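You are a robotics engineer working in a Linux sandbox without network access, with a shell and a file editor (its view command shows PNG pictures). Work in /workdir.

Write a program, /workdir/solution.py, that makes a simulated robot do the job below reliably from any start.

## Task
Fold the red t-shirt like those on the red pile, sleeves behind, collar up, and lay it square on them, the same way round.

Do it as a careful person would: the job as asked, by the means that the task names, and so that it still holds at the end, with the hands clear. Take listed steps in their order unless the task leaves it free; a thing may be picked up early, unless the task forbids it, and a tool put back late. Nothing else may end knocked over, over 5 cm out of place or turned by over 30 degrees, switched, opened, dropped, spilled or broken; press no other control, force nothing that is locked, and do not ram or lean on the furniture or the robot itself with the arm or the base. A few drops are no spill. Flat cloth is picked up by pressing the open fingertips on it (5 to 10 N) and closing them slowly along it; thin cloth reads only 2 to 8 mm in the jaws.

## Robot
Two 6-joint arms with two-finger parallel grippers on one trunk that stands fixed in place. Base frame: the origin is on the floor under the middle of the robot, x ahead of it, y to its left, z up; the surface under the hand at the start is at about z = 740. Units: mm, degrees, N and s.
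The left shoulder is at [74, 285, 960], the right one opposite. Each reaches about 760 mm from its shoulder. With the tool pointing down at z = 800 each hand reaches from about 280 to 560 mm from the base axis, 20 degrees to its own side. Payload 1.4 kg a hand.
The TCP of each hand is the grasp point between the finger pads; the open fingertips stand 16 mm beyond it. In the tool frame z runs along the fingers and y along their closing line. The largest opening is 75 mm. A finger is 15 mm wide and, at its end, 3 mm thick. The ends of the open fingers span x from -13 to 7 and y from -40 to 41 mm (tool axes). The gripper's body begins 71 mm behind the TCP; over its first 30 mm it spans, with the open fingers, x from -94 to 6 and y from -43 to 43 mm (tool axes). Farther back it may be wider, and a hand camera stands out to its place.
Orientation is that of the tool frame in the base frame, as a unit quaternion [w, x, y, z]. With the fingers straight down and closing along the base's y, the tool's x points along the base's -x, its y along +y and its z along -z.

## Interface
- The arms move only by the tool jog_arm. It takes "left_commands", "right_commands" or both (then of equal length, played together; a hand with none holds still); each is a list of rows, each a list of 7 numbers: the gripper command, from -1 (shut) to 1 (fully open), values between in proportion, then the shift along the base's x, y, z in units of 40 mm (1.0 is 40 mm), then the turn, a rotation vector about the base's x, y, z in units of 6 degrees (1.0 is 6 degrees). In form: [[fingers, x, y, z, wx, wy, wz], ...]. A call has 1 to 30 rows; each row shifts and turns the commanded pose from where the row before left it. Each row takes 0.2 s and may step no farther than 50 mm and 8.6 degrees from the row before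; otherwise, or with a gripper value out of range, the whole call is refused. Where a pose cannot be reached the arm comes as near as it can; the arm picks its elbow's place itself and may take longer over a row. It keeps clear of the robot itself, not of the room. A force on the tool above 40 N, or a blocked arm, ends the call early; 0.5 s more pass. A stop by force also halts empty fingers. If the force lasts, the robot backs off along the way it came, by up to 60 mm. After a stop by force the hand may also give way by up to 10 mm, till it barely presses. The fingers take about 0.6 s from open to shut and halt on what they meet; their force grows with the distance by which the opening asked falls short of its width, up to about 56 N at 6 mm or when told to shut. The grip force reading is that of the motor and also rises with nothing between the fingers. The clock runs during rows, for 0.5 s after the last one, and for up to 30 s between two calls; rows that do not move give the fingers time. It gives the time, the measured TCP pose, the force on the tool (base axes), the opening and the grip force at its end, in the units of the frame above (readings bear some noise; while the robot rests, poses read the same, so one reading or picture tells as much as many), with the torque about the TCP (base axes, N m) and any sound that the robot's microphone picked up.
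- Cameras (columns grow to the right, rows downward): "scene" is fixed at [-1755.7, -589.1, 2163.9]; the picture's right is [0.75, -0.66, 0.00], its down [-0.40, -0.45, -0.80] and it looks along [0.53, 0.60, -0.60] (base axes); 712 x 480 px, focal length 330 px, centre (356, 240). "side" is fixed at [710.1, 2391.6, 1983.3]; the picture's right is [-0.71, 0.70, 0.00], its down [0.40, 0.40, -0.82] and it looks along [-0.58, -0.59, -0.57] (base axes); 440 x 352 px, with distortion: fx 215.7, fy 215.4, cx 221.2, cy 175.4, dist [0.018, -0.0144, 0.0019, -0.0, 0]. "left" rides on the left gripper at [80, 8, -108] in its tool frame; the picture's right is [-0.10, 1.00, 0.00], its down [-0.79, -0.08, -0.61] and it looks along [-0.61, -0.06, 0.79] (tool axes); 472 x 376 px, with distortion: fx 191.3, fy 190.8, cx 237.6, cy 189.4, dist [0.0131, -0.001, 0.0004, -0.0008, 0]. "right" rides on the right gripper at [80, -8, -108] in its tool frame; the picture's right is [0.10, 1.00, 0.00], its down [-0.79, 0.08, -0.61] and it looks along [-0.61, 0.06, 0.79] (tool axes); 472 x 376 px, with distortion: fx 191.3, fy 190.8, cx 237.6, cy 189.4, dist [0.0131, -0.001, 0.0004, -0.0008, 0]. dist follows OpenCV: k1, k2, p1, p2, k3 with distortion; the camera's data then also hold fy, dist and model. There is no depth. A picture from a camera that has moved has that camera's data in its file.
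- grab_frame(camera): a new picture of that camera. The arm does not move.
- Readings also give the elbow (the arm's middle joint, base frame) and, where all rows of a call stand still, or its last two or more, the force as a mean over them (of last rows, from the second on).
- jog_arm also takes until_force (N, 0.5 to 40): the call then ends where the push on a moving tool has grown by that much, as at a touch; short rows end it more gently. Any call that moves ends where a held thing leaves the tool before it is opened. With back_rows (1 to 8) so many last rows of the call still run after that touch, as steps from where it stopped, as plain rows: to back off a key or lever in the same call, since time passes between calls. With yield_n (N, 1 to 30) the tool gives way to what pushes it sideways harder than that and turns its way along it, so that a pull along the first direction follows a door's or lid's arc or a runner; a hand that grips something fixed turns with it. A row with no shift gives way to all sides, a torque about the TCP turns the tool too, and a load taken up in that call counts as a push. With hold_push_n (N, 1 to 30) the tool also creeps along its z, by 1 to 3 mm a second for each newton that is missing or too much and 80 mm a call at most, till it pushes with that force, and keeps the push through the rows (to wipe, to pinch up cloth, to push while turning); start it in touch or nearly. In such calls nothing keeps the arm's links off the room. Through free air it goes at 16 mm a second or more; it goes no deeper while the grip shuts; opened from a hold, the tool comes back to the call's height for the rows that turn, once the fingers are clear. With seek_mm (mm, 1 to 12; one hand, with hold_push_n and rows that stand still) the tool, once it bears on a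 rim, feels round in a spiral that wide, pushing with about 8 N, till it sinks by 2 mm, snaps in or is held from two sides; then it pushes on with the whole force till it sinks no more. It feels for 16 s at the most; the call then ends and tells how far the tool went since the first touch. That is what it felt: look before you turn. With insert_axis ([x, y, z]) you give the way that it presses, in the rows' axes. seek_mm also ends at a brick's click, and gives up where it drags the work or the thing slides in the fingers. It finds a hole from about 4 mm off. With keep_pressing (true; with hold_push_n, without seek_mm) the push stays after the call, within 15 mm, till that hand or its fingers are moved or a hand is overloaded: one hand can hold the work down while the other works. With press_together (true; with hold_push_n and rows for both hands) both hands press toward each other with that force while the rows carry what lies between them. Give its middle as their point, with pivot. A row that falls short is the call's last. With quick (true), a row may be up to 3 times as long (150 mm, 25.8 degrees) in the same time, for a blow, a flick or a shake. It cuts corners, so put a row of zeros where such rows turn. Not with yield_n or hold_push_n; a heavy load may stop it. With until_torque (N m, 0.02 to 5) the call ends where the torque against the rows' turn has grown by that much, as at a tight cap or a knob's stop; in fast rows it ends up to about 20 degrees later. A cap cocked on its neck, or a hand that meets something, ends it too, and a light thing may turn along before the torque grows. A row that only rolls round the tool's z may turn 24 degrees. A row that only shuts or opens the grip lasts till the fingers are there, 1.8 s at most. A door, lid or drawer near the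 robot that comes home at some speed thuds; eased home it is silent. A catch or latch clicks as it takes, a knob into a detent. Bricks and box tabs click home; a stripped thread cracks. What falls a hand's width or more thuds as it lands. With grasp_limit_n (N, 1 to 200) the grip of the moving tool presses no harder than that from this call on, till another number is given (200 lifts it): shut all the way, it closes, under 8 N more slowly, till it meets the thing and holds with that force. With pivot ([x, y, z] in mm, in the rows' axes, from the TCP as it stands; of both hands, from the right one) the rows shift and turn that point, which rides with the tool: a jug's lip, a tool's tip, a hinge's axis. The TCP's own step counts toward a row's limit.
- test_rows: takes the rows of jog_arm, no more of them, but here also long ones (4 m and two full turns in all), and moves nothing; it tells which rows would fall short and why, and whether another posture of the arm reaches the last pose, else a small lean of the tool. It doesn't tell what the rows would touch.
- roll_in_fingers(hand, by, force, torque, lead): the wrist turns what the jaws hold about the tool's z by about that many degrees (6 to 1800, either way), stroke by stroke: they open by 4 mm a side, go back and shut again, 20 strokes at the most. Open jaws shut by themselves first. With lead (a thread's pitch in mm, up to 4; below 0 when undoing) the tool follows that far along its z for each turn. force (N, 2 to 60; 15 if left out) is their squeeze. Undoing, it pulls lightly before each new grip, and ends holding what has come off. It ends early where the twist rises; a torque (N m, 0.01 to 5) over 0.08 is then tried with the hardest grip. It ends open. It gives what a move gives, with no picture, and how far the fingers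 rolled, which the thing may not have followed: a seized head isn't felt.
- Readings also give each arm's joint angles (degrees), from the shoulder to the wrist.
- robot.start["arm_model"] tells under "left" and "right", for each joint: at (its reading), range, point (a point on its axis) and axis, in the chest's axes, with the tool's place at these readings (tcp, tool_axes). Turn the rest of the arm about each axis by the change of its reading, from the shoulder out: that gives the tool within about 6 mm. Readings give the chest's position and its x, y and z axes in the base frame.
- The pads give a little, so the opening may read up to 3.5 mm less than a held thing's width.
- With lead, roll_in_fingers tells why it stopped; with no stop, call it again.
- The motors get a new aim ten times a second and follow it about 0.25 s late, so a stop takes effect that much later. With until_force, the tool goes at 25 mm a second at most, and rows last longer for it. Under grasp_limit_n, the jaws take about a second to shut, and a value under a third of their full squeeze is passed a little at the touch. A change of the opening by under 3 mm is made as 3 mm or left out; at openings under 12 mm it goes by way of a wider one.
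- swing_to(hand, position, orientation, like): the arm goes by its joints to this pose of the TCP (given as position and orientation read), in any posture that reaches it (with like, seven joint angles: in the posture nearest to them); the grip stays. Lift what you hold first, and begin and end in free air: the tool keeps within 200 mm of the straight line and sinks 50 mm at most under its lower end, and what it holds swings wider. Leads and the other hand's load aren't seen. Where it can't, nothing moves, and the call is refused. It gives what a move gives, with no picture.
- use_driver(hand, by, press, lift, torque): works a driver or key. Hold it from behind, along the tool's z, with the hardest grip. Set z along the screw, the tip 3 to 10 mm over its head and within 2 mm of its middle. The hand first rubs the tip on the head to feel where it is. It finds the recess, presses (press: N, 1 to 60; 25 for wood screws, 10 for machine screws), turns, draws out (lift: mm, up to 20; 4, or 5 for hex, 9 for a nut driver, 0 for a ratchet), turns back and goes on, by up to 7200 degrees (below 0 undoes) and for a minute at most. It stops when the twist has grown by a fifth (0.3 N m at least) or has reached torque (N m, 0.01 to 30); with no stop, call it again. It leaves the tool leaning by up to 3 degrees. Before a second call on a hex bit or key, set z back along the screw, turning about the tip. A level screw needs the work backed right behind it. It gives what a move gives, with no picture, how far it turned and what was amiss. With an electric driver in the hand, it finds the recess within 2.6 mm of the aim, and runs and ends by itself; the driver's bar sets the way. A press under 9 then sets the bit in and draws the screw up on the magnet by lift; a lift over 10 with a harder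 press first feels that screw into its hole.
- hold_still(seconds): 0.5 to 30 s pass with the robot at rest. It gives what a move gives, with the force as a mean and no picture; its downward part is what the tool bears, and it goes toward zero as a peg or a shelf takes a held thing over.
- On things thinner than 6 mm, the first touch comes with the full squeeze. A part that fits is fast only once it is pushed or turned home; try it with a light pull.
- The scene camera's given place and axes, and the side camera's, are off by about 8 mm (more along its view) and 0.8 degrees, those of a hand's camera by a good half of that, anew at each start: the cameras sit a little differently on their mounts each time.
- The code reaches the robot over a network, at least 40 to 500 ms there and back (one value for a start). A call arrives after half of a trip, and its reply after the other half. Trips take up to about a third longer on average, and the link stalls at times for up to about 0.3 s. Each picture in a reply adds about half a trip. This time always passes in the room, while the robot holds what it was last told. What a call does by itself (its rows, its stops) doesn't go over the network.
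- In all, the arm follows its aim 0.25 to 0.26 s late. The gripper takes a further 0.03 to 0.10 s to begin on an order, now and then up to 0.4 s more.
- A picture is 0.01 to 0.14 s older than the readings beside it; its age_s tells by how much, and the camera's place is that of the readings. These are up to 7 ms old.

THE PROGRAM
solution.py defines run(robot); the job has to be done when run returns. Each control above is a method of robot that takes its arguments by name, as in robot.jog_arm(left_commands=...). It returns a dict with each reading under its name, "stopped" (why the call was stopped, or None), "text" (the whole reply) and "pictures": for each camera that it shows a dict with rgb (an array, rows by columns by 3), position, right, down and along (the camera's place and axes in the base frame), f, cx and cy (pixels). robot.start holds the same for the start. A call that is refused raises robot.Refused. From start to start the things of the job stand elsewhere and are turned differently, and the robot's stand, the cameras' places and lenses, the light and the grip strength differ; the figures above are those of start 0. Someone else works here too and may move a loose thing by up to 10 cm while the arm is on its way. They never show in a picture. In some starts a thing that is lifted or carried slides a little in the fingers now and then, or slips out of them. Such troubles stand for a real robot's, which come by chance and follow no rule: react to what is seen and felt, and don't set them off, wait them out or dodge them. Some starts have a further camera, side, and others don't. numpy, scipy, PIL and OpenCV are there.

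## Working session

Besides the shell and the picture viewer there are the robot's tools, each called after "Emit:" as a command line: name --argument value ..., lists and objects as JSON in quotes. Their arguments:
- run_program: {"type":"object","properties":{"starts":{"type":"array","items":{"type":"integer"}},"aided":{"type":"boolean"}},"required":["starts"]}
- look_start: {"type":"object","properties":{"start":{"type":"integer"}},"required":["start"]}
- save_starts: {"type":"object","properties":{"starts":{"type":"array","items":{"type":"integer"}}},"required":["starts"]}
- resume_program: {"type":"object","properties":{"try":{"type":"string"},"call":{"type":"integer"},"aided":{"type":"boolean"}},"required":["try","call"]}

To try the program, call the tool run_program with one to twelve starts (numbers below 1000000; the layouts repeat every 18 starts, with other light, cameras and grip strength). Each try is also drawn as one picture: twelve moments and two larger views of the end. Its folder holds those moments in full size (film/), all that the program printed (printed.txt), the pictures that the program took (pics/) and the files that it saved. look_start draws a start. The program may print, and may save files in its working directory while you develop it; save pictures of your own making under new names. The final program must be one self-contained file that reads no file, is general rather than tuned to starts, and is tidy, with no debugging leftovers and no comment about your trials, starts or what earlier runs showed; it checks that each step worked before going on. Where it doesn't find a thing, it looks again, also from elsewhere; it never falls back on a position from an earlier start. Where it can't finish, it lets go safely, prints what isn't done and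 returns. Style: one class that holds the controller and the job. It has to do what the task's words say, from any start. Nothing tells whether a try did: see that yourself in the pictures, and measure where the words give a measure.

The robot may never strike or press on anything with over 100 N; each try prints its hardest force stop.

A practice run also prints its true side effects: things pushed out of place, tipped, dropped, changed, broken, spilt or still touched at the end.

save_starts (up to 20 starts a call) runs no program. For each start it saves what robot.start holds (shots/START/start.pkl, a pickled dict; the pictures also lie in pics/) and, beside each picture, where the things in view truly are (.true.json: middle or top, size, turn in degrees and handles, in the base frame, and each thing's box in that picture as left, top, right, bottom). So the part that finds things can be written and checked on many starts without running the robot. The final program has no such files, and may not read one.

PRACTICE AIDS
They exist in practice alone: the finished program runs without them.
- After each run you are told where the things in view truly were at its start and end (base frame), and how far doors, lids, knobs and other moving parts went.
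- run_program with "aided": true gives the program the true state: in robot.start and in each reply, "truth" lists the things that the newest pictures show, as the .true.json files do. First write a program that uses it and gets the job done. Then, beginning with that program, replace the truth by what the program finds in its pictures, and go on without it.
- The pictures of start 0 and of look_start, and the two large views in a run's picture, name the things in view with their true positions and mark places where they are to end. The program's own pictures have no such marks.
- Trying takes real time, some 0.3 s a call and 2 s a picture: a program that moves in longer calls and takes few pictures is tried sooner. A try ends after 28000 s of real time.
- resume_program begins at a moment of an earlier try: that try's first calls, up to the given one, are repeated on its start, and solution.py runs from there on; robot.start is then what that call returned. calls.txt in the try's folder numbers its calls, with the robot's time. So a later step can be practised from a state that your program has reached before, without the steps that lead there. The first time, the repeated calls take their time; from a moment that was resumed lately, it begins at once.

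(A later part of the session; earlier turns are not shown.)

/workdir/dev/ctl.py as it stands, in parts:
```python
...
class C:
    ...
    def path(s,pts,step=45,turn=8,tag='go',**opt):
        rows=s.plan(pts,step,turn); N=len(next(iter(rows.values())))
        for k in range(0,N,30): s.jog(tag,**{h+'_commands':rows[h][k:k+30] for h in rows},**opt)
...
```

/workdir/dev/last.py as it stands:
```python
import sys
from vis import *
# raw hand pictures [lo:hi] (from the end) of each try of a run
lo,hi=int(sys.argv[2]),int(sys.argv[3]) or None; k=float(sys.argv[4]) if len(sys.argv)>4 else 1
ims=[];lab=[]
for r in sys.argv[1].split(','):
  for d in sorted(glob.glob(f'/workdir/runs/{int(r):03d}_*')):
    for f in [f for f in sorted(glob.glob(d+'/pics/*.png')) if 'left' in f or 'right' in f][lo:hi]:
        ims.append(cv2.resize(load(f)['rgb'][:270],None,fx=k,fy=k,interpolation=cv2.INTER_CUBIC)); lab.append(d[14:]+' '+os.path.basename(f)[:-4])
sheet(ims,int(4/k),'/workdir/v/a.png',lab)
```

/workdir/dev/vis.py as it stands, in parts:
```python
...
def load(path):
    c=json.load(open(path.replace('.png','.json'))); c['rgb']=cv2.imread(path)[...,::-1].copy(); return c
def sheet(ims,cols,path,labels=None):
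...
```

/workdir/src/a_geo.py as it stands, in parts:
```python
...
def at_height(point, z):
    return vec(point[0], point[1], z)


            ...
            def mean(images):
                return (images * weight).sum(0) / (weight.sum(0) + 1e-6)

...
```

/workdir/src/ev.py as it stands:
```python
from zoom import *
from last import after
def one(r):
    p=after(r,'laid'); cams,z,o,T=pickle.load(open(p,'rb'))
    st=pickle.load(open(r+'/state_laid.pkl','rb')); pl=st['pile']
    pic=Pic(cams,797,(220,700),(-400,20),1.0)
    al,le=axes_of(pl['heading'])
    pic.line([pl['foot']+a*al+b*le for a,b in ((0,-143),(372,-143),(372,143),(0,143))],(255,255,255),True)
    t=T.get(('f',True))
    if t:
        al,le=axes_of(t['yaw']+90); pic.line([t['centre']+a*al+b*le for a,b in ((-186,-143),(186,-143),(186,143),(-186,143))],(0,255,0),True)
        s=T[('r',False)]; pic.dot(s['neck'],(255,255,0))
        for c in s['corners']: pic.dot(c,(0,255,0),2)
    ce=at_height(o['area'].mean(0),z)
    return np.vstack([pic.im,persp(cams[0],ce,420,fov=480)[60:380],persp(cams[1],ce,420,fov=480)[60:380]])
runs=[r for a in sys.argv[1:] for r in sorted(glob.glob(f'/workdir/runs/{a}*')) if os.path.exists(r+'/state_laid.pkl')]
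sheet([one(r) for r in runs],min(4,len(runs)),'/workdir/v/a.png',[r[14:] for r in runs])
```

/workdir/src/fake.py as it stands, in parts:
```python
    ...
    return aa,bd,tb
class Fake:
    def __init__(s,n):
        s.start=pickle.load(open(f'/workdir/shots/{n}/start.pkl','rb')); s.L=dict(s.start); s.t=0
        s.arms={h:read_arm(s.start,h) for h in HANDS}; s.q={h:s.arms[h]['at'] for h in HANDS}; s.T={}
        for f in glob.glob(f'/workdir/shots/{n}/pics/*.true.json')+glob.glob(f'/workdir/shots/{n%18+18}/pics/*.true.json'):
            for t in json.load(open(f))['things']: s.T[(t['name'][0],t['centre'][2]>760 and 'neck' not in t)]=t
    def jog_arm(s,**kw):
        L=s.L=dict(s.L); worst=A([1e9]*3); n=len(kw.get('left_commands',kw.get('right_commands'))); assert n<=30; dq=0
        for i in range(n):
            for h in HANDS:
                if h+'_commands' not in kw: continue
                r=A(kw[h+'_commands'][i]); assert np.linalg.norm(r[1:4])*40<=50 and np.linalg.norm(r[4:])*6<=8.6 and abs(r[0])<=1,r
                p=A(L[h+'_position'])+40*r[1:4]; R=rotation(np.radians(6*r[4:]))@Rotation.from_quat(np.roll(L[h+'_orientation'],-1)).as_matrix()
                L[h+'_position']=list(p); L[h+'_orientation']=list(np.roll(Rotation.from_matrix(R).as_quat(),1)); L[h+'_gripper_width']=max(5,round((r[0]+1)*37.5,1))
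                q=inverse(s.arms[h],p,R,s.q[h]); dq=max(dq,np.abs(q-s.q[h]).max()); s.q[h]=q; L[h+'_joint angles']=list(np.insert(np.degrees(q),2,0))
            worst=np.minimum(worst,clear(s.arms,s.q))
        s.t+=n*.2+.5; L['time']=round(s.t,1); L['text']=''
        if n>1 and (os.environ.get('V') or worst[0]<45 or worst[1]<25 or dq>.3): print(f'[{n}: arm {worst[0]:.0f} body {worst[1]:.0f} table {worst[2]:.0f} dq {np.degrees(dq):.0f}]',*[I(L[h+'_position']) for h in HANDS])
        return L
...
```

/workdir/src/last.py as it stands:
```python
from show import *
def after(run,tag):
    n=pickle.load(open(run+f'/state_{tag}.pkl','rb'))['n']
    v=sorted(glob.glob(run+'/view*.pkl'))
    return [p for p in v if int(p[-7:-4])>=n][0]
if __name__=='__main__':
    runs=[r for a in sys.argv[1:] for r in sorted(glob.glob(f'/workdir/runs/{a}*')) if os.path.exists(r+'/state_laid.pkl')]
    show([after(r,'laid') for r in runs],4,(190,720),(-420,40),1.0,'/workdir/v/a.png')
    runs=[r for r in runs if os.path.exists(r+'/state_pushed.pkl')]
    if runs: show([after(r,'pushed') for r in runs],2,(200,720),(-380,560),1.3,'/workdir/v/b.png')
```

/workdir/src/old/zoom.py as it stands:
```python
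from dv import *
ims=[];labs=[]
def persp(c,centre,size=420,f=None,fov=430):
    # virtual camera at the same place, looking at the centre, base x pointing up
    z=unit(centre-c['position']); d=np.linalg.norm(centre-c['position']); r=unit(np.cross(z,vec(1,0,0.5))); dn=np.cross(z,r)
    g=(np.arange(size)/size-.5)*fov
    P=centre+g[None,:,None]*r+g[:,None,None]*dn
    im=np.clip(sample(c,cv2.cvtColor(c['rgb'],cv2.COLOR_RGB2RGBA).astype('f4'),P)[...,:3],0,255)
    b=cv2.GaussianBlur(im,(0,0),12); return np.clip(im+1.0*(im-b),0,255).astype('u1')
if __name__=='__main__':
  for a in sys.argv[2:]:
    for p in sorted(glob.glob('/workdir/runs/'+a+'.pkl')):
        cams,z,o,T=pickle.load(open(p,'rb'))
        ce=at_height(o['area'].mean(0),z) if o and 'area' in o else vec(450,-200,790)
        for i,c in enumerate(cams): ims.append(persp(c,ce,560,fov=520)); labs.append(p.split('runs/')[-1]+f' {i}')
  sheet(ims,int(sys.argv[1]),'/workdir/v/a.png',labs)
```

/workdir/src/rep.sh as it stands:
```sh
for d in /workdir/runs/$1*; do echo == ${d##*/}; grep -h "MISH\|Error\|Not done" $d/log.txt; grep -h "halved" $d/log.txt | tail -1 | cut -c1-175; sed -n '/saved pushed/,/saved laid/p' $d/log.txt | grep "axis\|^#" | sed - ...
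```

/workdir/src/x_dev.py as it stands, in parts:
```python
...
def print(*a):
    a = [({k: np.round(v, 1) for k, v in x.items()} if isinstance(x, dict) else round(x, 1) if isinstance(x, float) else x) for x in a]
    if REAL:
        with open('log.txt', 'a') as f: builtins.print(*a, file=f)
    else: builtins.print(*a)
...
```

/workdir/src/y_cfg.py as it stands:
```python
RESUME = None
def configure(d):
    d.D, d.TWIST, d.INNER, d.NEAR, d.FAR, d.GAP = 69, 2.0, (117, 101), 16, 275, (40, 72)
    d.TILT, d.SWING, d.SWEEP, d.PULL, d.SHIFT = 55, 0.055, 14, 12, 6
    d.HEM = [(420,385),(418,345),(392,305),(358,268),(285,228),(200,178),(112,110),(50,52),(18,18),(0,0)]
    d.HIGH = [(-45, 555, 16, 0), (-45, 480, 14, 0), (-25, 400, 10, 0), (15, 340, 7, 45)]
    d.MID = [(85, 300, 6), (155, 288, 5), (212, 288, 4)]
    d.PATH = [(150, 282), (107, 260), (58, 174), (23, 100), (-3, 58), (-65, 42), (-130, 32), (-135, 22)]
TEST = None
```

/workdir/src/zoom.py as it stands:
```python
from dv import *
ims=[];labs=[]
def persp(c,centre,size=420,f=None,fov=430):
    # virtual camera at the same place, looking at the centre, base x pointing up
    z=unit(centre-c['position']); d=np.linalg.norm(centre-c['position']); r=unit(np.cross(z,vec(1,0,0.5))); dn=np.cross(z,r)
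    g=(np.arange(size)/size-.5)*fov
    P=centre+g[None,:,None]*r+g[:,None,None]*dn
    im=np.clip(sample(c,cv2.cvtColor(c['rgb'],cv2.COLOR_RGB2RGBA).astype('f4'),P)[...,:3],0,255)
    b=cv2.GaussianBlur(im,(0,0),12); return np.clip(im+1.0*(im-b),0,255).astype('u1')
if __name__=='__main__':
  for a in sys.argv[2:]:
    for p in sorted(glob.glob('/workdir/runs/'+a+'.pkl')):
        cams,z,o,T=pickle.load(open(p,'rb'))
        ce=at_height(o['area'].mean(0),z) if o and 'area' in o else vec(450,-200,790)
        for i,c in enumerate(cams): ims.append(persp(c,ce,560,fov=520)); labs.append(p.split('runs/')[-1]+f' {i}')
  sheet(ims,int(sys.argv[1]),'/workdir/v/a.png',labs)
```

```bash
cd /workdir/src; cat > y_full.py <<'E'
RESUME = None
def configure(d):
    d.D, d.TWIST, d.INNER, d.NEAR, d.FAR, d.GAP = 69, 2.0, (127, 90), 16, 275, (56, 72)
    d.TILT, d.SWING, d.SWEEP, d.PULL, d.SHIFT, d.STAGGER = 55, 0.06, 14, 12, 0, 12
    d.HEM = [(420,385),(418,345),(392,305),(358,268),(285,228),(200,178),(112,110),(50,52),(18,18),(0,0)]
    d.HIGH = [(-45, 555, 16, 0), (-45, 480, 14, 0), (-25, 400, 10, 0), (15, 340, 7, 45)]
    d.MID = [(85, 300, 6), (155, 288, 5), (212, 288, 4)]
    d.PATH = [(150, 282), (107, 260), (58, 174), (23, 100), (-3, 58), (-65, 42), (-126, 32), (-131, 22)]
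TEST = None
E
cp y_full.py y_cfg.py; sh ../mk; cat fake_cfg.py; python3 fake.py 2 | tail -40
```

```text
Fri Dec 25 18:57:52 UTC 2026
f=Fake(int(sys.argv[1])); pile,heap=scene(f); stage=[]
G['red_shapes']=lambda c,z,*a:[placed(*pile,PILE),heap if not stage else stage[-1]]
G['fit_errors']=lambda c,d,s:s*0
Dev.picture=lambda s,h:{'position':s.aimed(h)[0],'right':UP,'down':UP,'along':UP}
Dev.calibrate=ShirtFolder.calibrate; G['still_there']=lambda *a:True
G['stage_of']=lambda s:['heap','spread','halved'][len(stage)]
def wrap(name,after):
    o=getattr(ShirtFolder,name)
    def w(s,*a): print('--',name,round(f.t)); r=o(s,*a); after(s,*a); return r
    setattr(Dev,name,w)
wrap('spread_out',lambda s,h,y:stage.append(placed(vec(207,y,0),0,[(0,-222),(520,-222),(520,222),(0,222)],335)))
wrap('fold_hem',lambda s,sh:stage.append(placed(vec(274,250,0),-5,HALF)))
wrap('push',lambda s,tr,tu,c:pile.__setitem__(slice(0,2),[middle_of(s.pile)+tr-184*axes_of(s.pile['heading']+tu)[0],s.pile['heading']+tu]))
wrap('pinch_side',lambda *a:0); wrap('fold_onto_pile',lambda *a:0)
o=ShirtFolder.pose
def pose(s,h,p,y,l=0):
    r=o(s,h,p,y,l); got=s.fingertips(h,s.solve(h,*r))[0]
    if not s.reaches(h,*r): print('  unreachable',h,I(p),I(got-p))
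    return r
Dev.pose=pose
Dev.stretch=lambda s:np.linalg.norm(s.aimed('left')[0]-s.aimed('right')[0])+12
t=time.time(); G['run'](f); print('sim',round(f.t),'cpu',round(time.time()-t))Traceback (most recent call last):
  File "/workdir/src/fake.py", line 55, in <module>
    exec(open('fake_cfg.py').read())
    ~~~~^^^^^^^^^^^^^^^^^^^^^^^^^^^^
  File "<string>", line 22, in <module>
  File "<string>", line 1045, in run
  File "<string>", line 984, in __init__
  File "<string>", line 436, in __init__
  File "<string>", line 959, in __getattr__
AttributeError: 'Fake' object has no attribute 'Refused'
```

```bash
cd /workdir/src; sed -i 's/^class Fake:/class Fake:\n    Refused=KeyError/' fake.py; python3 fake.py 2 | tail -40; grep -n "Refused" ../runs/033_start37/*.py | head
```

```text
-- spread_out 16
[12: arm 226 body 190 table 121 dq 23] [492 330 826] [533 2 827]
   pinch at [492 330 740][0 0] [537 3 742][15 18]
[2: arm 268 body 7 table 66 dq 4] [285 293 771] [225 -113 771]
[8: arm 268 body 7 table 66 dq 11] [285 293 881] [225 -113 881]
-- fold_hem 47
   pinch at [410 296 740][90 0] [424 -118 740][90 0]
-- push 82
   tool z [  0.1   8.7 -99.6] gap 64.0 from [ 316.8 -734.4  741.1] reach 0111111
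-- push 99
   tool z [  0.3   8.7 -99.6] gap 64.0 from [ 367.5 -619.9  741.1] reach 1111111
-- push 117
   tool z [  0.6   8.7 -99.6] gap 64.0 from [ 415.1 -506.   741.1] reach 1111111
-- pinch_side 140
[13: arm 185 body 155 table 95 dq 24] [278 330 966] [523 98 827]
   pinch at [533 97 744][-5 39]
   pinch at [273 97 740][0 0]
-- fold_onto_pile 157
== reverse 81
== down 82
[8: arm 509 body 166 table 192 dq 24] [258 330 1016] [254 -301 1046]
-- push 188
   tool z [ 20.  -10.3 -97.4] gap 38.2 from [532.5  -3.4 745.7] reach 0011111
-- push 205
   tool z [ -0.5  -8.7 -99.6] gap 64.0 from [ 483.7 -115.4  741.1] reach 1111111
-- push 222
   tool z [ -0.3  -8.7 -99.6] gap 64.0 from [ 433.5 -227.9  741.1] reach 1111111
sim 239 cpu 41
436:        self.troubles = (RuntimeError, robot.Refused)
954:        if name == 'Refused': return s.r.Refused
```

Emit:
run_program --starts '[44,48,49,50]' --aided true

```text
start 44: the program ran to its end; ended at 299 s after 161 calls; force stops 0; side effects: none; picture: runs/034_start44/film.png
truly, at the start (base frame, mm): red t-shirt middle [425.0, 5.0, 756.0], its own corners (two of the hem, then the upper outer ends) [[377.0, 392.0, 743.0], [556.0, 69.0, 742.0], [570.0, -59.0, 741.0], [509.0, -137.0, 741.0]], the middle of its top edge [304.0, -204.0, 746.0], 32% lying open; folded red t-shirt middle [406.0, -487.0, 769.0], turned -83.0 degrees; folded red t-shirt middle [409.0, -476.0, 749.0], turned -85.0 degrees
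truly, at the end (base frame, mm): red t-shirt middle [410.0, -507.0, 790.0], its own corners (two of the hem, then the upper outer ends) [[525.0, -445.0, 784.0], [517.0, -546.0, 794.0], [472.0, -464.0, 790.0], [487.0, -530.0, 780.0]], the middle of its top edge [578.0, -493.0, 798.0], 31% lying open; folded red t-shirt middle [427.0, -486.0, 769.0], turned -83.0 degrees; folded red t-shirt middle [420.0, -480.0, 749.0], turned -84.0 degrees

start 48: the program ran to its end; ended at 299 s after 160 calls; force stops 0; side effects: none; picture: runs/034_start48/film.png
truly, at the start (base frame, mm): red t-shirt middle [399.0, -39.0, 756.0], its own corners (two of the hem, then the upper outer ends) [[419.0, 350.0, 743.0], [539.0, 2.0, 742.0], [531.0, -127.0, 741.0], [457.0, -194.0, 741.0]], the middle of its top edge [244.0, -224.0, 746.0], 33% lying open; folded red t-shirt middle [423.0, -475.0, 769.0], turned -85.0 degrees; folded red t-shirt middle [426.0, -466.0, 749.0], turned -87.0 degrees
truly, at the end (base frame, mm): red t-shirt middle [428.0, -475.0, 791.0], its own corners (two of the hem, then the upper outer ends) [[543.0, -443.0, 783.0], [565.0, -526.0, 793.0], [472.0, -431.0, 788.0], [519.0, -509.0, 784.0]], the middle of its top edge [579.0, -470.0, 781.0], 29% lying open; folded red t-shirt middle [440.0, -469.0, 769.0], turned -85.0 degrees; folded red t-shirt middle [440.0, -464.0, 749.0], turned -86.0 degrees

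start 49: the program ran to its end; ended at 332 s after 162 calls; force stops 0; side effects: none; picture: runs/034_start49/film.png
truly, at the start (base frame, mm): red t-shirt middle [424.0, 45.0, 756.0], its own corners (two of the hem, then the upper outer ends) [[479.0, 431.0, 743.0], [567.0, 73.0, 742.0], [548.0, -55.0, 741.0], [468.0, -114.0, 741.0]], the middle of its top edge [253.0, -125.0, 746.0], 33% lying open; folded red t-shirt middle [451.0, -434.0, 769.0], turned -86.0 degrees; folded red t-shirt middle [454.0, -427.0, 749.0], turned -89.0 degrees
truly, at the end (base frame, mm): red t-shirt middle [453.0, -435.0, 792.0], its own corners (two of the hem, then the upper outer ends) [[546.0, -420.0, 790.0], [574.0, -490.0, 798.0], [494.0, -403.0, 792.0], [541.0, -440.0, 780.0]], the middle of its top edge [581.0, -414.0, 783.0], 29% lying open; folded red t-shirt middle [461.0, -428.0, 769.0], turned -86.0 degrees; folded red t-shirt middle [462.0, -424.0, 749.0], turned -87.0 degrees

start 50: the program ran to its end; ended at 293 s after 162 calls; force stops 0; side effects: none; picture: runs/034_start50/film.png
truly, at the start (base frame, mm): red t-shirt middle [429.0, -25.0, 756.0], its own corners (two of the hem, then the upper outer ends) [[533.0, 351.0, 743.0], [575.0, -16.0, 742.0], [539.0, -140.0, 741.0], [452.0, -189.0, 741.0]], the middle of its top edge [237.0, -171.0, 746.0], 33% lying open; folded red t-shirt middle [426.0, -471.0, 769.0], turned -86.0 degrees; folded red t-shirt middle [430.0, -464.0, 749.0], turned -89.0 degrees
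truly, at the end (base frame, mm): red t-shirt middle [427.0, -468.0, 791.0], its own corners (two of the hem, then the upper outer ends) [[545.0, -424.0, 784.0], [544.0, -502.0, 798.0], [482.0, -438.0, 796.0], [505.0, -494.0, 780.0]], the middle of its top edge [601.0, -456.0, 781.0], 30% lying open; folded red t-shirt middle [444.0, -459.0, 769.0], turned -86.0 degrees; folded red t-shirt middle [444.0, -454.0, 749.0], turned -87.0 degrees
```

```bash
cd /workdir/src; sh rep.sh 034; python3 ev.py 034
```

```text
== 034_start44
   view106 halved {'heading': -4.6, 'foot': array([285.1, 248.9,   0. ]), 'width': 511.3, 'length': 363.4} [650 200 742][599 453 742] [515 -4 742] [511 -16 741] [576 496 759] 
 [639.9 134.7]] axis -4.5 weft -3.5 warp -5.5
#112 779s t198.8 r[557 95 750] e[12 9 20] w5.9
#113 799s t200.7 r[557 95 762] e[-1 1 0] w5.0
#118 1084s t224.2 l[365 29 1325] e[11 0 -12] w6.8 r[612 -60 1324] e[-8 9 -1] w5.0
   LAY down REL NR[-187 -142] FR[155 -121] FL[163 133] NL[-173 124] neck [145 -18] own [104 39] [83 -62] [48 26] [56 -41] top 829.0
   REL NR[-187 -156] FR[157 -134] FL[163 134] NL[-173 125] neck [145 -13] own [104 39] [85 -61] [48 26] [56 -41]
   REL NR[-191 -164] FR[156 -147] FL[164 122] NL[-171 121] neck [149 -25] own [102 29] [82 -71] [47 16] [54 -51]
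== 034_start48
   view104 halved {'heading': -3.5, 'foot': array([284.3, 236.7,   0. ]), 'width': 526.2, 'length': 363.4} [647 179 742][593 468 742] [565 -17 742] [485 -28 741] [594 496 756]
 [629.9 118.1]] axis -8.4 weft -6.0 warp -8.5
#110 838s t208.0 r[544 80 746] e[9 6 17] w7.0
#111 856s t209.8 r[543 83 761] e[-1 3 4] w7.0
#117 1029s t225.3 l[378 9 1319] e[8 -2 -17] w5.8 r[610 -74 1321] e[-8 10 -4] w7.0
   LAY down REL NR[-163 -138] FR[143 -136] FL[164 148] NL[-177 128] neck [139 -10] own [106 19] [116 -66] [36 39] [76 -42] top 826.0
   REL NR[-171 -143] FR[143 -138] FL[164 148] NL[-177 129] neck [140 -8] own [105 20] [119 -65] [36 39] [76 -42]
   REL NR[-173 -145] FR[151 -139] FL[164 143] NL[-178 127] neck [138 -13] own [105 17] [120 -68] [35 35] [75 -47]
== 034_start49
   view107 halved {'heading': -3.0, 'foot': array([279.5, 244.4,   0. ]), 'width': 537.5, 'length': 370.1} [626 200 742][552 473 741] [546 17 750] [467 -2 741] [530 502 741] o
 [631.2 122.2]] axis -6.4 weft -6.5 warp -7.0
#113 887s t229.2 r[542 84 745] e[7 7 17] w6.5
#114 907s t231.3 r[541 87 761] e[-1 3 4] w6.2
#119 1108s t251.1 l[375 14 1327] e[6 -1 -9] w3.9 r[616 -73 1319] e[-4 6 -7] w6.0
   LAY down REL NR[-167 -137] FR[151 -122] FL[178 134] NL[-174 130] neck [120 13] own [87 10] [110 -63] [35 30] [80 -9] top 830.0
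   REL NR[-167 -148] FR[152 -122] FL[178 134] NL[-174 132] neck [121 13] own [86 11] [110 -62] [35 31] [80 -9]
   REL NR[-169 -154] FR[153 -130] FL[179 125] NL[-173 127] neck [121 6] own [85 2] [108 -70] [35 23] [79 -18]
== 034_start50
   view106 halved {'heading': -4.6, 'foot': array([280.9, 250.9,   0. ]), 'width': 515.5, 'length': 365.9} [642 184 742][598 432 749] [525 -24 741] [512 -6 749] [551 483 744] 
 [635.9 128.7]] axis -4.7 weft -3.5 warp -5.5
#112 763s t201.0 r[550 84 748] e[10 3 19] w7.0
#113 781s t202.9 r[547 84 762] e[-3 0 2] w7.0
#119 954s t218.3 l[369 11 1318] e[10 -4 -18] w5.1 r[614 -76 1323] e[-7 8 -3] w7.0
   LAY down REL NR[-170 -140] FR[150 -127] FL[168 141] NL[-186 125] neck [152 -4] own [103 31] [94 -51] [41 21] [59 -37] top 829.0
   REL NR[-181 -147] FR[154 -129] FL[168 141] NL[-187 125] neck [152 -4] own [103 31] [96 -48] [41 21] [59 -37]
   REL NR[-181 -153] FR[159 -129] FL[167 139] NL[-187 123] neck [157 -8] own [103 28] [97 -50] [39 18] [58 -39]
```

View /workdir/v/a.png

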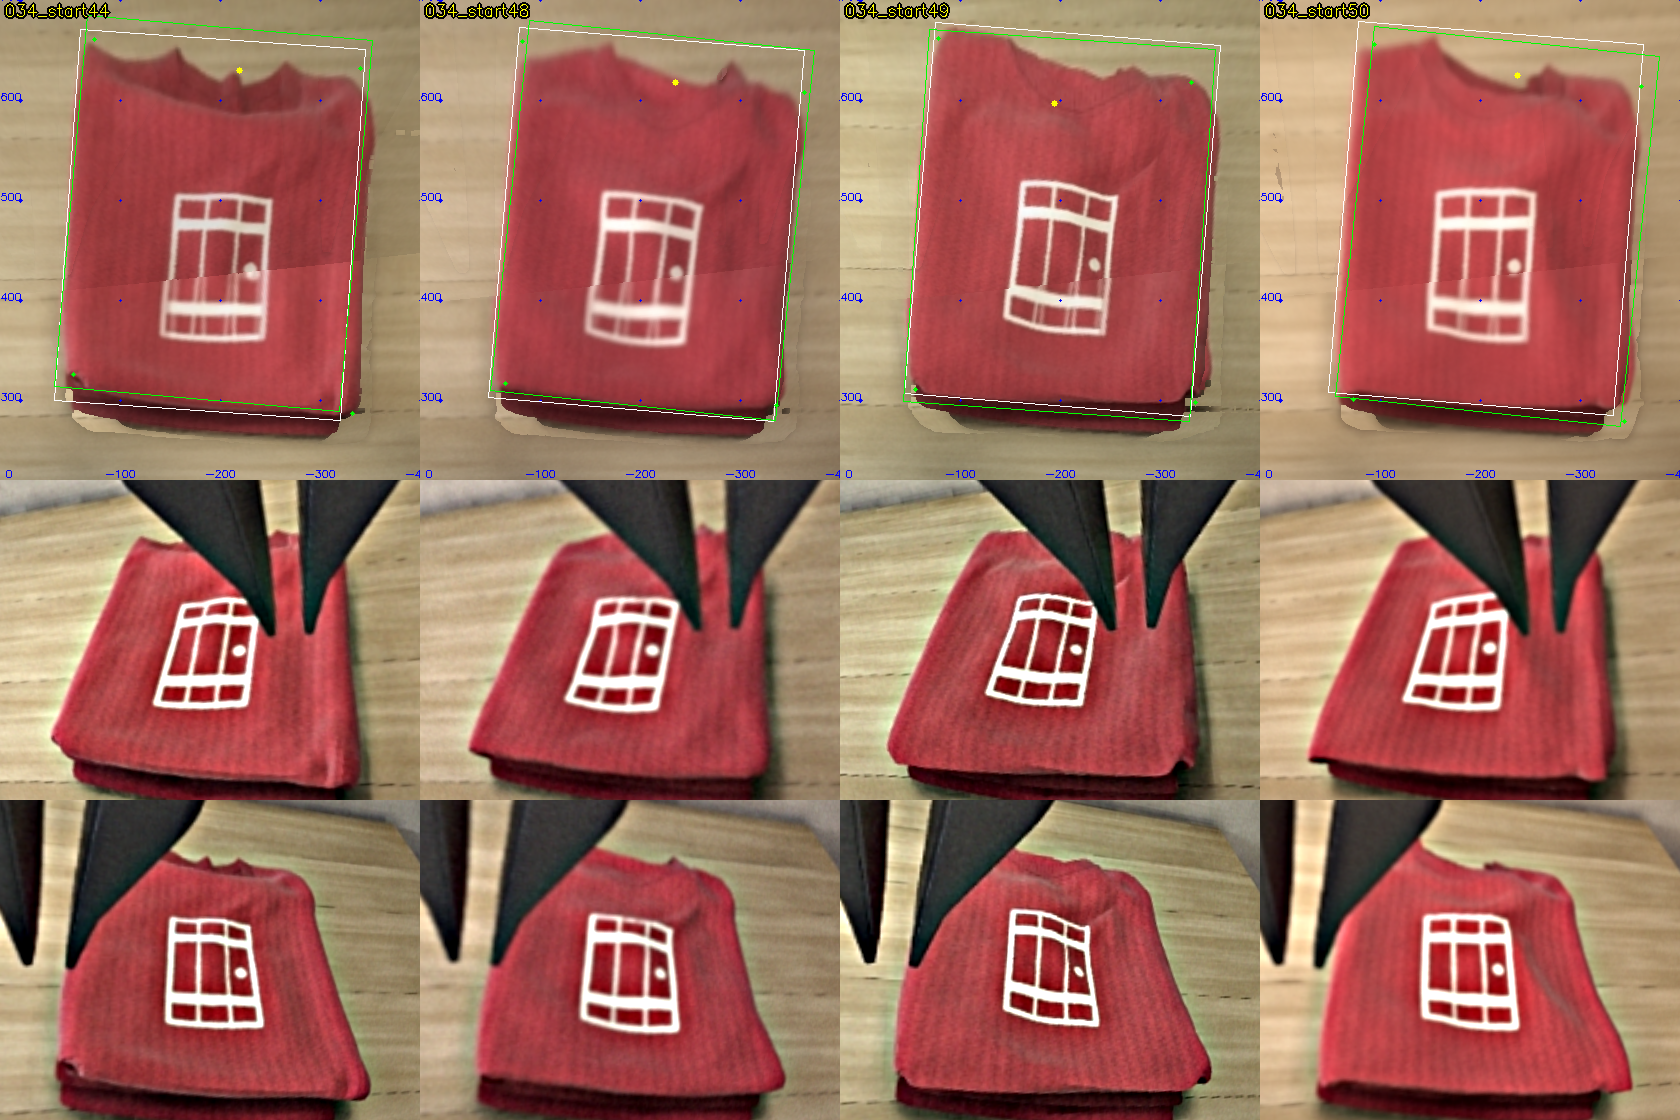

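```bash
cd /workdir/src; ls ../runs/034_start44 ../runs/034_start44/film; cat zoom.py raw.py last.py; python3 -c "
from PIL import Image
import glob
for f in sorted(glob.glob('/workdir/runs/034_start44/film/*')): print(f, Image.open(f).size)"
```

```text
../runs/034_start44:
calls.txt
film
film.png
hover021.pkl
hover045.pkl
hover110.pkl
log.txt
mark123.pkl
pics
printed.txt
solution.py
state_T1.pkl
state_laid.pkl
state_pushed.pkl
state_spread.pkl
view000.pkl
view042.pkl
view064.pkl
view071.pkl
view085.pkl
view099.pkl
view106.pkl
view133.pkl
view147.pkl
view161.pkl

../runs/034_start44/film:
00_0s.png
01_36s.png
02_53s.png
03_76s.png
04_95s.png
05_115s.png
06_136s.png
07_160s.png
08_188s.png
09_237s.png
10_262s.png
11_299s.png
from dv import *
ims=[];labs=[]
def persp(c,centre,size=420,f=None,fov=430):
    # virtual camera at the same place, looking at the centre, base x pointing up
    z=unit(centre-c['position']); d=np.linalg.norm(centre-c['position']); r=unit(np.cross(z,vec(1,0,0.5))); dn=np.cross(z,r)
    g=(np.arange(size)/size-.5)*fov
    P=centre+g[None,:,None]*r+g[:,None,None]*dn
    im=np.clip(sample(c,cv2.cvtColor(c['rgb'],cv2.COLOR_RGB2RGBA).astype('f4'),P)[...,:3],0,255)
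    b=cv2.GaussianBlur(im,(0,0),12); return np.clip(im+1.0*(im-b),0,255).astype('u1')
if __name__=='__main__':
  for a in sys.argv[2:]:
    for p in sorted(glob.glob('/workdir/runs/'+a+'.pkl')):
        cams,z,o,T=pickle.load(open(p,'rb'))
        ce=at_height(o['area'].mean(0),z) if o and 'area' in o else vec(450,-200,790)
        for i,c in enumerate(cams): ims.append(persp(c,ce,560,fov=520)); labs.append(p.split('runs/')[-1]+f' {i}')
  sheet(ims,int(sys.argv[1]),'/workdir/v/a.png',labs)
from dv import *
ims=[];labs=[]
for a in sys.argv[2:]:
    for p in sorted(glob.glob('/workdir/runs/'+a+'.pkl')):
        cams=pickle.load(open(p,'rb'))[0]
        for i,c in enumerate(cams): ims.append(cv2.resize(c['rgb'],None,fx=1.3,fy=1.3,interpolation=cv2.INTER_CUBIC)); labs.append(p.split('runs/')[-1]+f' {i}')
sheet(ims,int(sys.argv[1]),'/workdir/v/a.png',labs)
from show import *
def after(run,tag):
    n=pickle.load(open(run+f'/state_{tag}.pkl','rb'))['n']
    v=sorted(glob.glob(run+'/view*.pkl'))
    return [p for p in v if int(p[-7:-4])>=n][0]
if __name__=='__main__':
    runs=[r for a in sys.argv[1:] for r in sorted(glob.glob(f'/workdir/runs/{a}*')) if os.path.exists(r+'/state_laid.pkl')]
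    show([after(r,'laid') for r in runs],4,(190,720),(-420,40),1.0,'/workdir/v/a.png')
    runs=[r for r in runs if os.path.exists(r+'/state_pushed.pkl')]
    if runs: show([after(r,'pushed') for r in runs],2,(200,720),(-380,560),1.3,'/workdir/v/b.png')
/workdir/runs/034_start44/film/00_0s.png (640, 400)
/workdir/runs/034_start44/film/01_36s.png (640, 400)
/workdir/runs/034_start44/film/02_53s.png (640, 400)
/workdir/runs/034_start44/film/03_76s.png (640, 400)
/workdir/runs/034_start44/film/04_95s.png (640, 400)
/workdir/runs/034_start44/film/05_115s.png (640, 400)
/workdir/runs/034_start44/film/06_136s.png (640, 400)
/workdir/runs/034_start44/film/07_160s.png (640, 400)
/workdir/runs/034_start44/film/08_188s.png (640, 400)
/workdir/runs/034_start44/film/09_237s.png (640, 400)
/workdir/runs/034_start44/film/10_262s.png (640, 400)
/workdir/runs/034_start44/film/11_299s.png (640, 400)
```

View /workdir/runs/034_start44/film.png

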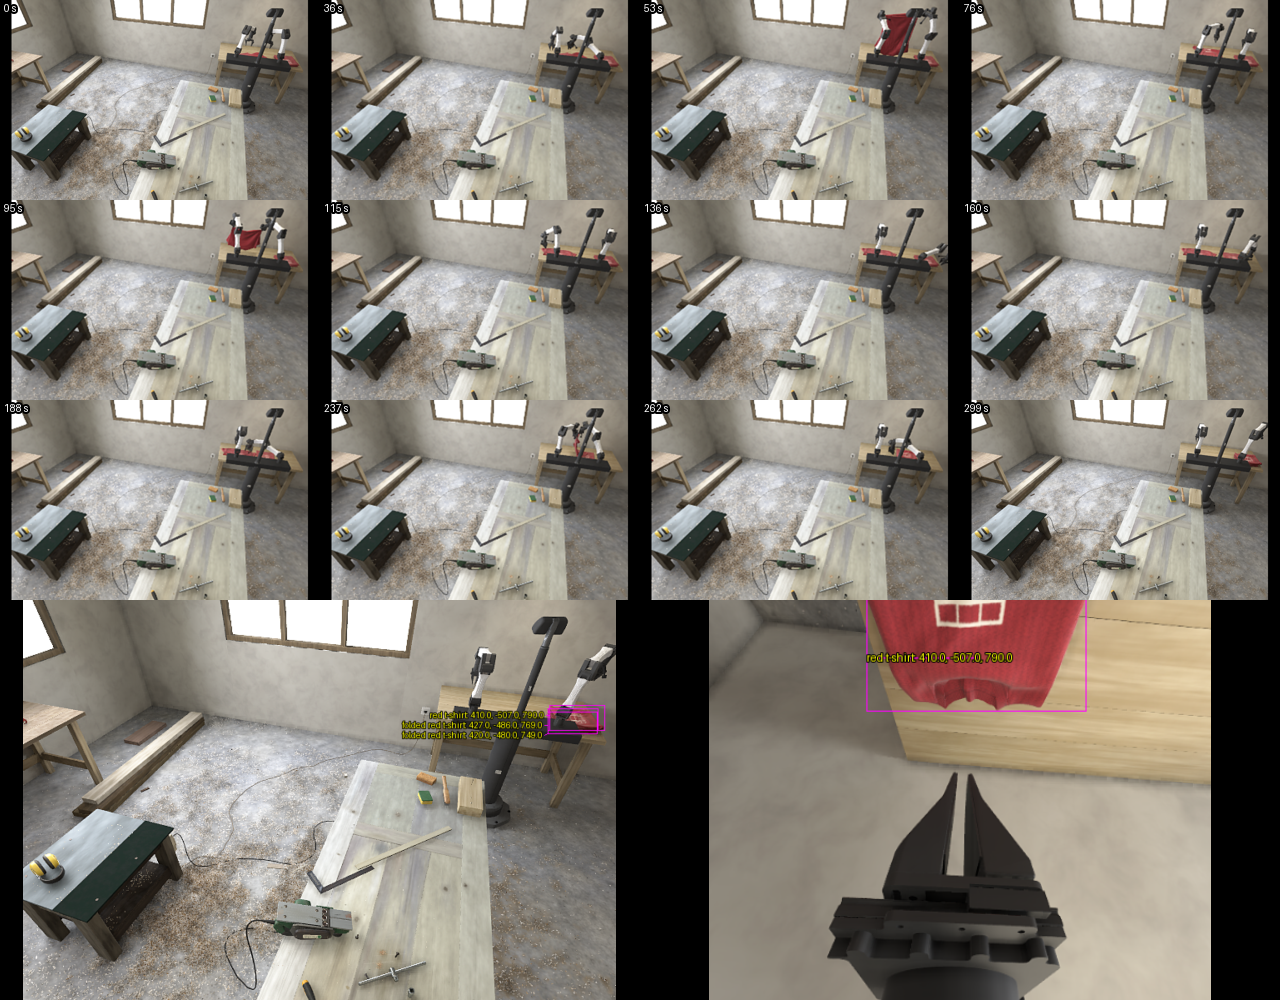

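```bash
cd /workdir/src; cat > col.py <<'E'
from zoom import *
from last import after
ims=[];labs=[]
runs=[r for a in sys.argv[1:] for r in sorted(glob.glob(f'/workdir/runs/{a}*')) if os.path.exists(r+'/state_laid.pkl')]
for k in range(3):
  for r in runs:
    if k==0:
        n=pickle.load(open(r+'/state_pushed.pkl','rb'))['n']
        p=[p for p in sorted(glob.glob(r+'/view*.pkl')) if int(p[-7:-4])<n-3][-1]
    elif k==1: p=after(r,'laid')
    else: p=sorted(glob.glob(r+'/view*.pkl'))[-1]
    cams,z,o,T=pickle.load(open(p,'rb'))
    ce=at_height(o['area'].mean(0),z)+[70,0,0]
    ims.append(persp(cams[2],ce,440,fov=380)[60:380]); labs.append(p.split('runs/')[-1])
sheet(ims,len(runs),'/workdir/v/a.png',labs)
E
python3 col.py 034
```

```text
(no output)
```

View /workdir/v/a.png

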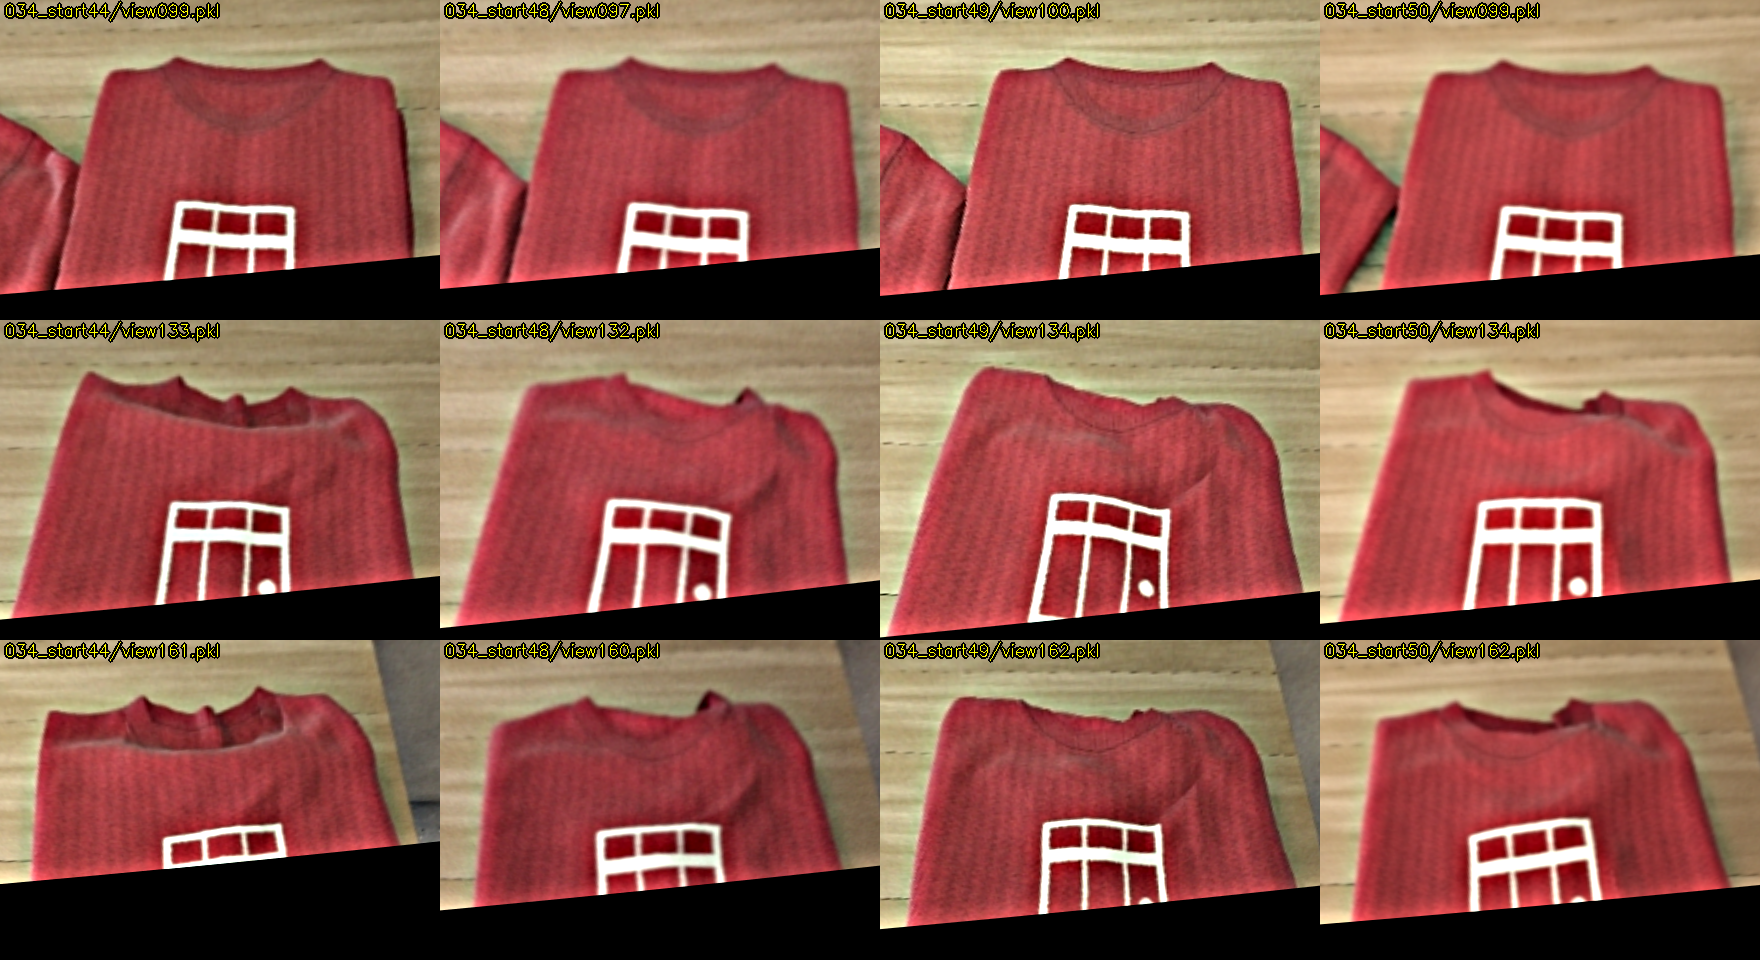

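```bash
cd /workdir/src; grep -h "view0\|view1" ../runs/034*/log.txt | sed 's/{.*}//' | cut -c1-220; python3 -c "
import pickle
c,z,o,T=pickle.load(open('/workdir/runs/034_start44/view133.pkl','rb'))
for k,v in T.items(): print(k,v)
"; cat dv.py
```

```text
   view042 spread  [547 69 742][315 309 753] [242 -148 761] [616 -163 741] [713 288 741] open 0.6 top 793.0 ('[406 -487 769]', 7.0) ('[409 -476 749]', 5.0)
   view064 halved  [650 200 742][599 453 742] [517 -5 743] [513 -19 741] [576 496 759] open 0.52 top 768.0 ('[406 -487 769]', 7.0) ('[409 -476 749]', 5.0)
   view071 heap  [650 200 742][599 453 742] [517 -5 743] [513 -19 741] [576 496 759] open 0.52 top 768.0 ('[406 -487 769]', 7.0) ('[409 -476 749]', 5.0)
   view085 heap  [650 200 742][599 453 742] [517 -5 743] [513 -19 741] [576 496 759] open 0.52 top 768.0 ('[442 -339 769]', 2.0) ('[434 -353 749]', 0.0)
   view099 heap  [650 200 742][599 453 742] [515 -4 742] [511 -16 741] [576 496 759] open 0.52 top 768.0 ('[487 -193 769]', -5.0) ('[480 -208 749]', -6.0)
   view106 halved  [650 200 742][599 453 742] [515 -4 742] [511 -16 741] [576 496 759] open 0.52 top 768.0 ('[487 -193 769]', -5.0) ('[480 -208 749]', -6.0)
   view133 heap  [630 -219 798][594 -163 785] [566 -261 794] [537 -171 791] [539 -239 780] open 0.3 top 821.0 ('[487 -193 769]', -5.0) ('[480 -208 749]', -6.0)
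   view147 heap  [612 -355 799][566 -304 784] [550 -404 794] [511 -318 790] [521 -386 780] open 0.3 top 821.0 ('[464 -340 769]', 2.0) ('[458 -338 749]', 1.0)
   view161 heap  [578 -493 798][525 -445 784] [517 -546 794] [472 -464 790] [487 -530 780] open 0.31 top 821.0 ('[427 -486 769]', 7.0) ('[420 -480 749]', 6.0)
   view041 spread  [557 44 742][321 310 753] [252 -134 751] [676 -189 741] [689 312 741] open 0.63 top 793.0 ('[423 -475 769]', 5.0) ('[426 -466 749]', 3.0)
   view062 halved  [647 179 742][593 468 742] [565 -17 742] [486 -31 741] [594 496 756] open 0.53 top 767.0 ('[423 -475 769]', 5.0) ('[426 -466 749]', 3.0)
   view069 heap  [647 179 742][593 468 742] [565 -17 742] [486 -31 741] [594 496 756] open 0.53 top 767.0 ('[423 -475 769]', 5.0) ('[426 -466 749]', 3.0)
   view083 heap  [647 179 742][593 468 742] [565 -17 742] [486 -31 741] [594 496 756] open 0.53 top 767.0 ('[449 -351 769]', 0.0) ('[451 -353 749]', -1.0)
   view097 heap  [647 179 742][593 468 742] [565 -17 742] [485 -28 741] [594 496 756] open 0.53 top 767.0 ('[480 -212 769]', -6.0) ('[481 -219 749]', -6.0)
   view104 halved  [647 179 742][593 468 742] [565 -17 742] [485 -28 741] [594 496 756] open 0.53 top 767.0 ('[480 -212 769]', -6.0) ('[481 -219 749]', -6.0)
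   view132 heap  [618 -235 783][587 -203 783] [592 -289 794] [520 -177 788] [551 -262 784] open 0.29 top 822.0 ('[480 -212 769]', -6.0) ('[481 -219 749]', -6.0)
   view146 heap  [606 -348 782][572 -318 783] [587 -403 794] [503 -299 788] [542 -381 784] open 0.29 top 821.0 ('[467 -337 769]', -1.0) ('[469 -338 749]', -1.0)
   view160 heap  [579 -470 781][543 -443 783] [565 -526 793] [472 -431 788] [519 -509 784] open 0.29 top 820.0 ('[440 -469 769]', 5.0) ('[440 -464 749]', 4.0)
   view043 spread  [524 73 742][273 308 744] [230 -145 755] [637 -172 741] [658 337 741] open 0.62 top 792.0 ('[451 -434 769]', 4.0) ('[454 -427 749]', 1.0)
   view065 halved  [626 200 742][552 473 741] [546 17 750] [467 -2 741] [530 502 741] open 0.53 top 772.0 ('[451 -434 769]', 4.0) ('[454 -427 749]', 1.0)
   view072 heap  [626 200 742][552 473 741] [546 17 750] [467 -2 741] [530 502 741] open 0.53 top 772.0 ('[451 -434 769]', 4.0) ('[454 -427 749]', 1.0)
   view086 heap  [626 200 742][552 473 741] [546 17 750] [467 -2 741] [530 502 741] open 0.53 top 772.0 ('[463 -319 769]', 1.0) ('[467 -320 749]', -1.0)
   view100 heap  [626 200 742][552 473 741] [546 17 750] [467 -2 741] [530 502 741] open 0.53 top 772.0 ('[475 -199 769]', -4.0) ('[477 -205 749]', -5.0)
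   view107 halved  [626 200 742][552 473 741] [546 17 750] [467 -2 741] [530 502 741] open 0.53 top 772.0 ('[475 -199 769]', -4.0) ('[477 -205 749]', -5.0)
   view134 heap  [597 -194 783][562 -194 790] [580 -268 799] [512 -171 792] [554 -214 780] open 0.29 top 824.0 ('[475 -199 769]', -4.0) ('[477 -205 749]', -5.0)
   view148 heap  [593 -297 783][559 -301 790] [583 -373 798] [507 -282 792] [553 -321 780] open 0.29 top 823.0 ('[473 -309 769]', 1.0) ('[475 -308 749]', 0.0)
   view162 heap  [581 -414 783][546 -420 790] [574 -490 798] [494 -403 792] [541 -440 780] open 0.29 top 823.0 ('[461 -428 769]', 4.0) ('[462 -424 749]', 3.0)
   view042 spread  [545 50 742][298 301 742] [242 -143 759] [625 -161 741] [700 292 741] open 0.58 top 792.0 ('[426 -471 769]', 4.0) ('[430 -464 749]', 1.0)
   view064 halved  [642 184 742][598 432 749] [525 -24 741] [512 -6 749] [551 483 744] open 0.51 top 776.0 ('[426 -471 769]', 4.0) ('[430 -464 749]', 1.0)
   view071 heap  [642 184 742][598 432 749] [525 -24 741] [512 -6 749] [551 483 744] open 0.51 top 776.0 ('[426 -471 769]', 4.0) ('[430 -464 749]', 1.0)
   view085 heap  [642 184 742][598 432 749] [525 -24 741] [512 -6 749] [551 483 744] open 0.51 top 776.0 ('[451 -362 769]', -1.0) ('[453 -366 749]', -3.0)
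   view099 heap  [642 184 742][598 432 749] [525 -24 741] [512 -6 749] [551 483 744] open 0.51 top 776.0 ('[474 -217 769]', -6.0) ('[475 -225 749]', -7.0)
   view106 halved  [642 184 742][598 432 749] [525 -24 741] [512 -6 749] [551 483 744] open 0.51 top 776.0 ('[474 -217 769]', -6.0) ('[475 -225 749]', -7.0)
   view134 heap  [625 -237 781][580 -197 784] [564 -275 798] [517 -200 796] [529 -260 780] open 0.3 top 818.0 ('[474 -217 769]', -6.0) ('[475 -225 749]', -7.0)
   view148 heap  [624 -336 781][573 -300 784] [566 -379 798] [510 -310 796] [528 -368 780] open 0.3 top 817.0 ('[470 -330 769]', 0.0) ('[472 -329 749]', -1.0)
   view162 heap  [601 -456 781][545 -424 784] [544 -502 798] [482 -438 796] [505 -494 780] open 0.3 top 816.0 ('[444 -459 769]', 4.0) ('[444 -454 749]', 3.0)
('r', False) {'name': 'red t-shirt', 'centre': [468.0, -202.0, 791.0], 'corners': [[632.0, -340.0, 787.0], [661.0, -74.0, 799.0], [326.0, -53.0, 806.0], [287.0, -332.0, 793.0]], 'top_z': 821.0, 'own_corners': [[594.0, -163.0, 785.0], [566.0, -261.0, 794.0], [537.0, -171.0, 791.0], [539.0, -239.0, 780.0]], 'lies_open': 0.3, 'neck': [630.0, -219.0, 798.0]}
('f', True) {'name': 'folded red t-shirt', 'centre': [487.0, -193.0, 769.0], 'size': [286.0, 372.0, 20.0], 'yaw': -95.0, 'tilt': 0, 'foot_top_z': [760.0, 779.0]}
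('f', False) {'name': 'folded red t-shirt', 'centre': [480.0, -208.0, 749.0], 'size': [286.0, 372.0, 20.0], 'yaw': -96.0, 'tilt': 0, 'foot_top_z': [736.0, 762.0]}
import pickle,time,sys,glob,json,os
for f in ('a_geo.py','b_see.py'): exec(open('/workdir/src/'+f).read())
np.set_printoptions(precision=1,suppress=True,linewidth=160)
sys.path.append('/workdir/dev')
from vis import sheet
class Pic:
    def __init__(s,cams,z,X=(150,800),Y=(-400,560),res=1.5):
        s.X,s.Y,s.res=X,Y,res
        P=np.dstack(np.broadcast_arrays(np.arange(X[1],X[0],-res)[:,None],np.arange(Y[1],Y[0],-res)[None],float(z)))
        acc=0;W=0
        for c in cams:
            o=sample(c,np.dstack([c['rgb'].astype('f4'),np.ones(c['rgb'].shape[:2],'f4')]),P); r=P-c['position']
            dark=(o[...,:3].max(2)<130)&(o[...,0]<o[...,1]*1.4+4); dark=cv2.dilate(dark.astype('u1'),np.ones((5,5)))
            w=((-r[...,2]*1e5/np.linalg.norm(r,axis=2)**3)**6*(o[...,3]>.99)*np.where(dark,1e-6,1))[...,None]; acc=acc+w*o[...,:3]; W=W+w
        s.im=np.clip(acc/(W+1e-30),0,255).astype('u1')
        for x in range(100,1000,100):
            for y in range(-900,900,100): s.dot((x,y),(0,0,255),1 if y else 2)
        for x in range(100,1000,100): s.text((x,Y[1]),x)
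        for y in range(-900,900,100): s.text((X[0]+3,y+15),y)
    def px(s,p): return (int(round((s.Y[1]-p[1])/s.res)),int(round((s.X[1]-p[0])/s.res)))
    def dot(s,p,c=(0,255,0),r=3): cv2.circle(s.im,s.px(p),r,c,-1)
    def text(s,p,t,c=(0,0,255)): cv2.putText(s.im,str(t),s.px(p),0,.35,c)
    def line(s,P,c=(0,255,255),closed=False): cv2.polylines(s.im,[np.array([s.px(p) for p in P])],closed,c,1)
```

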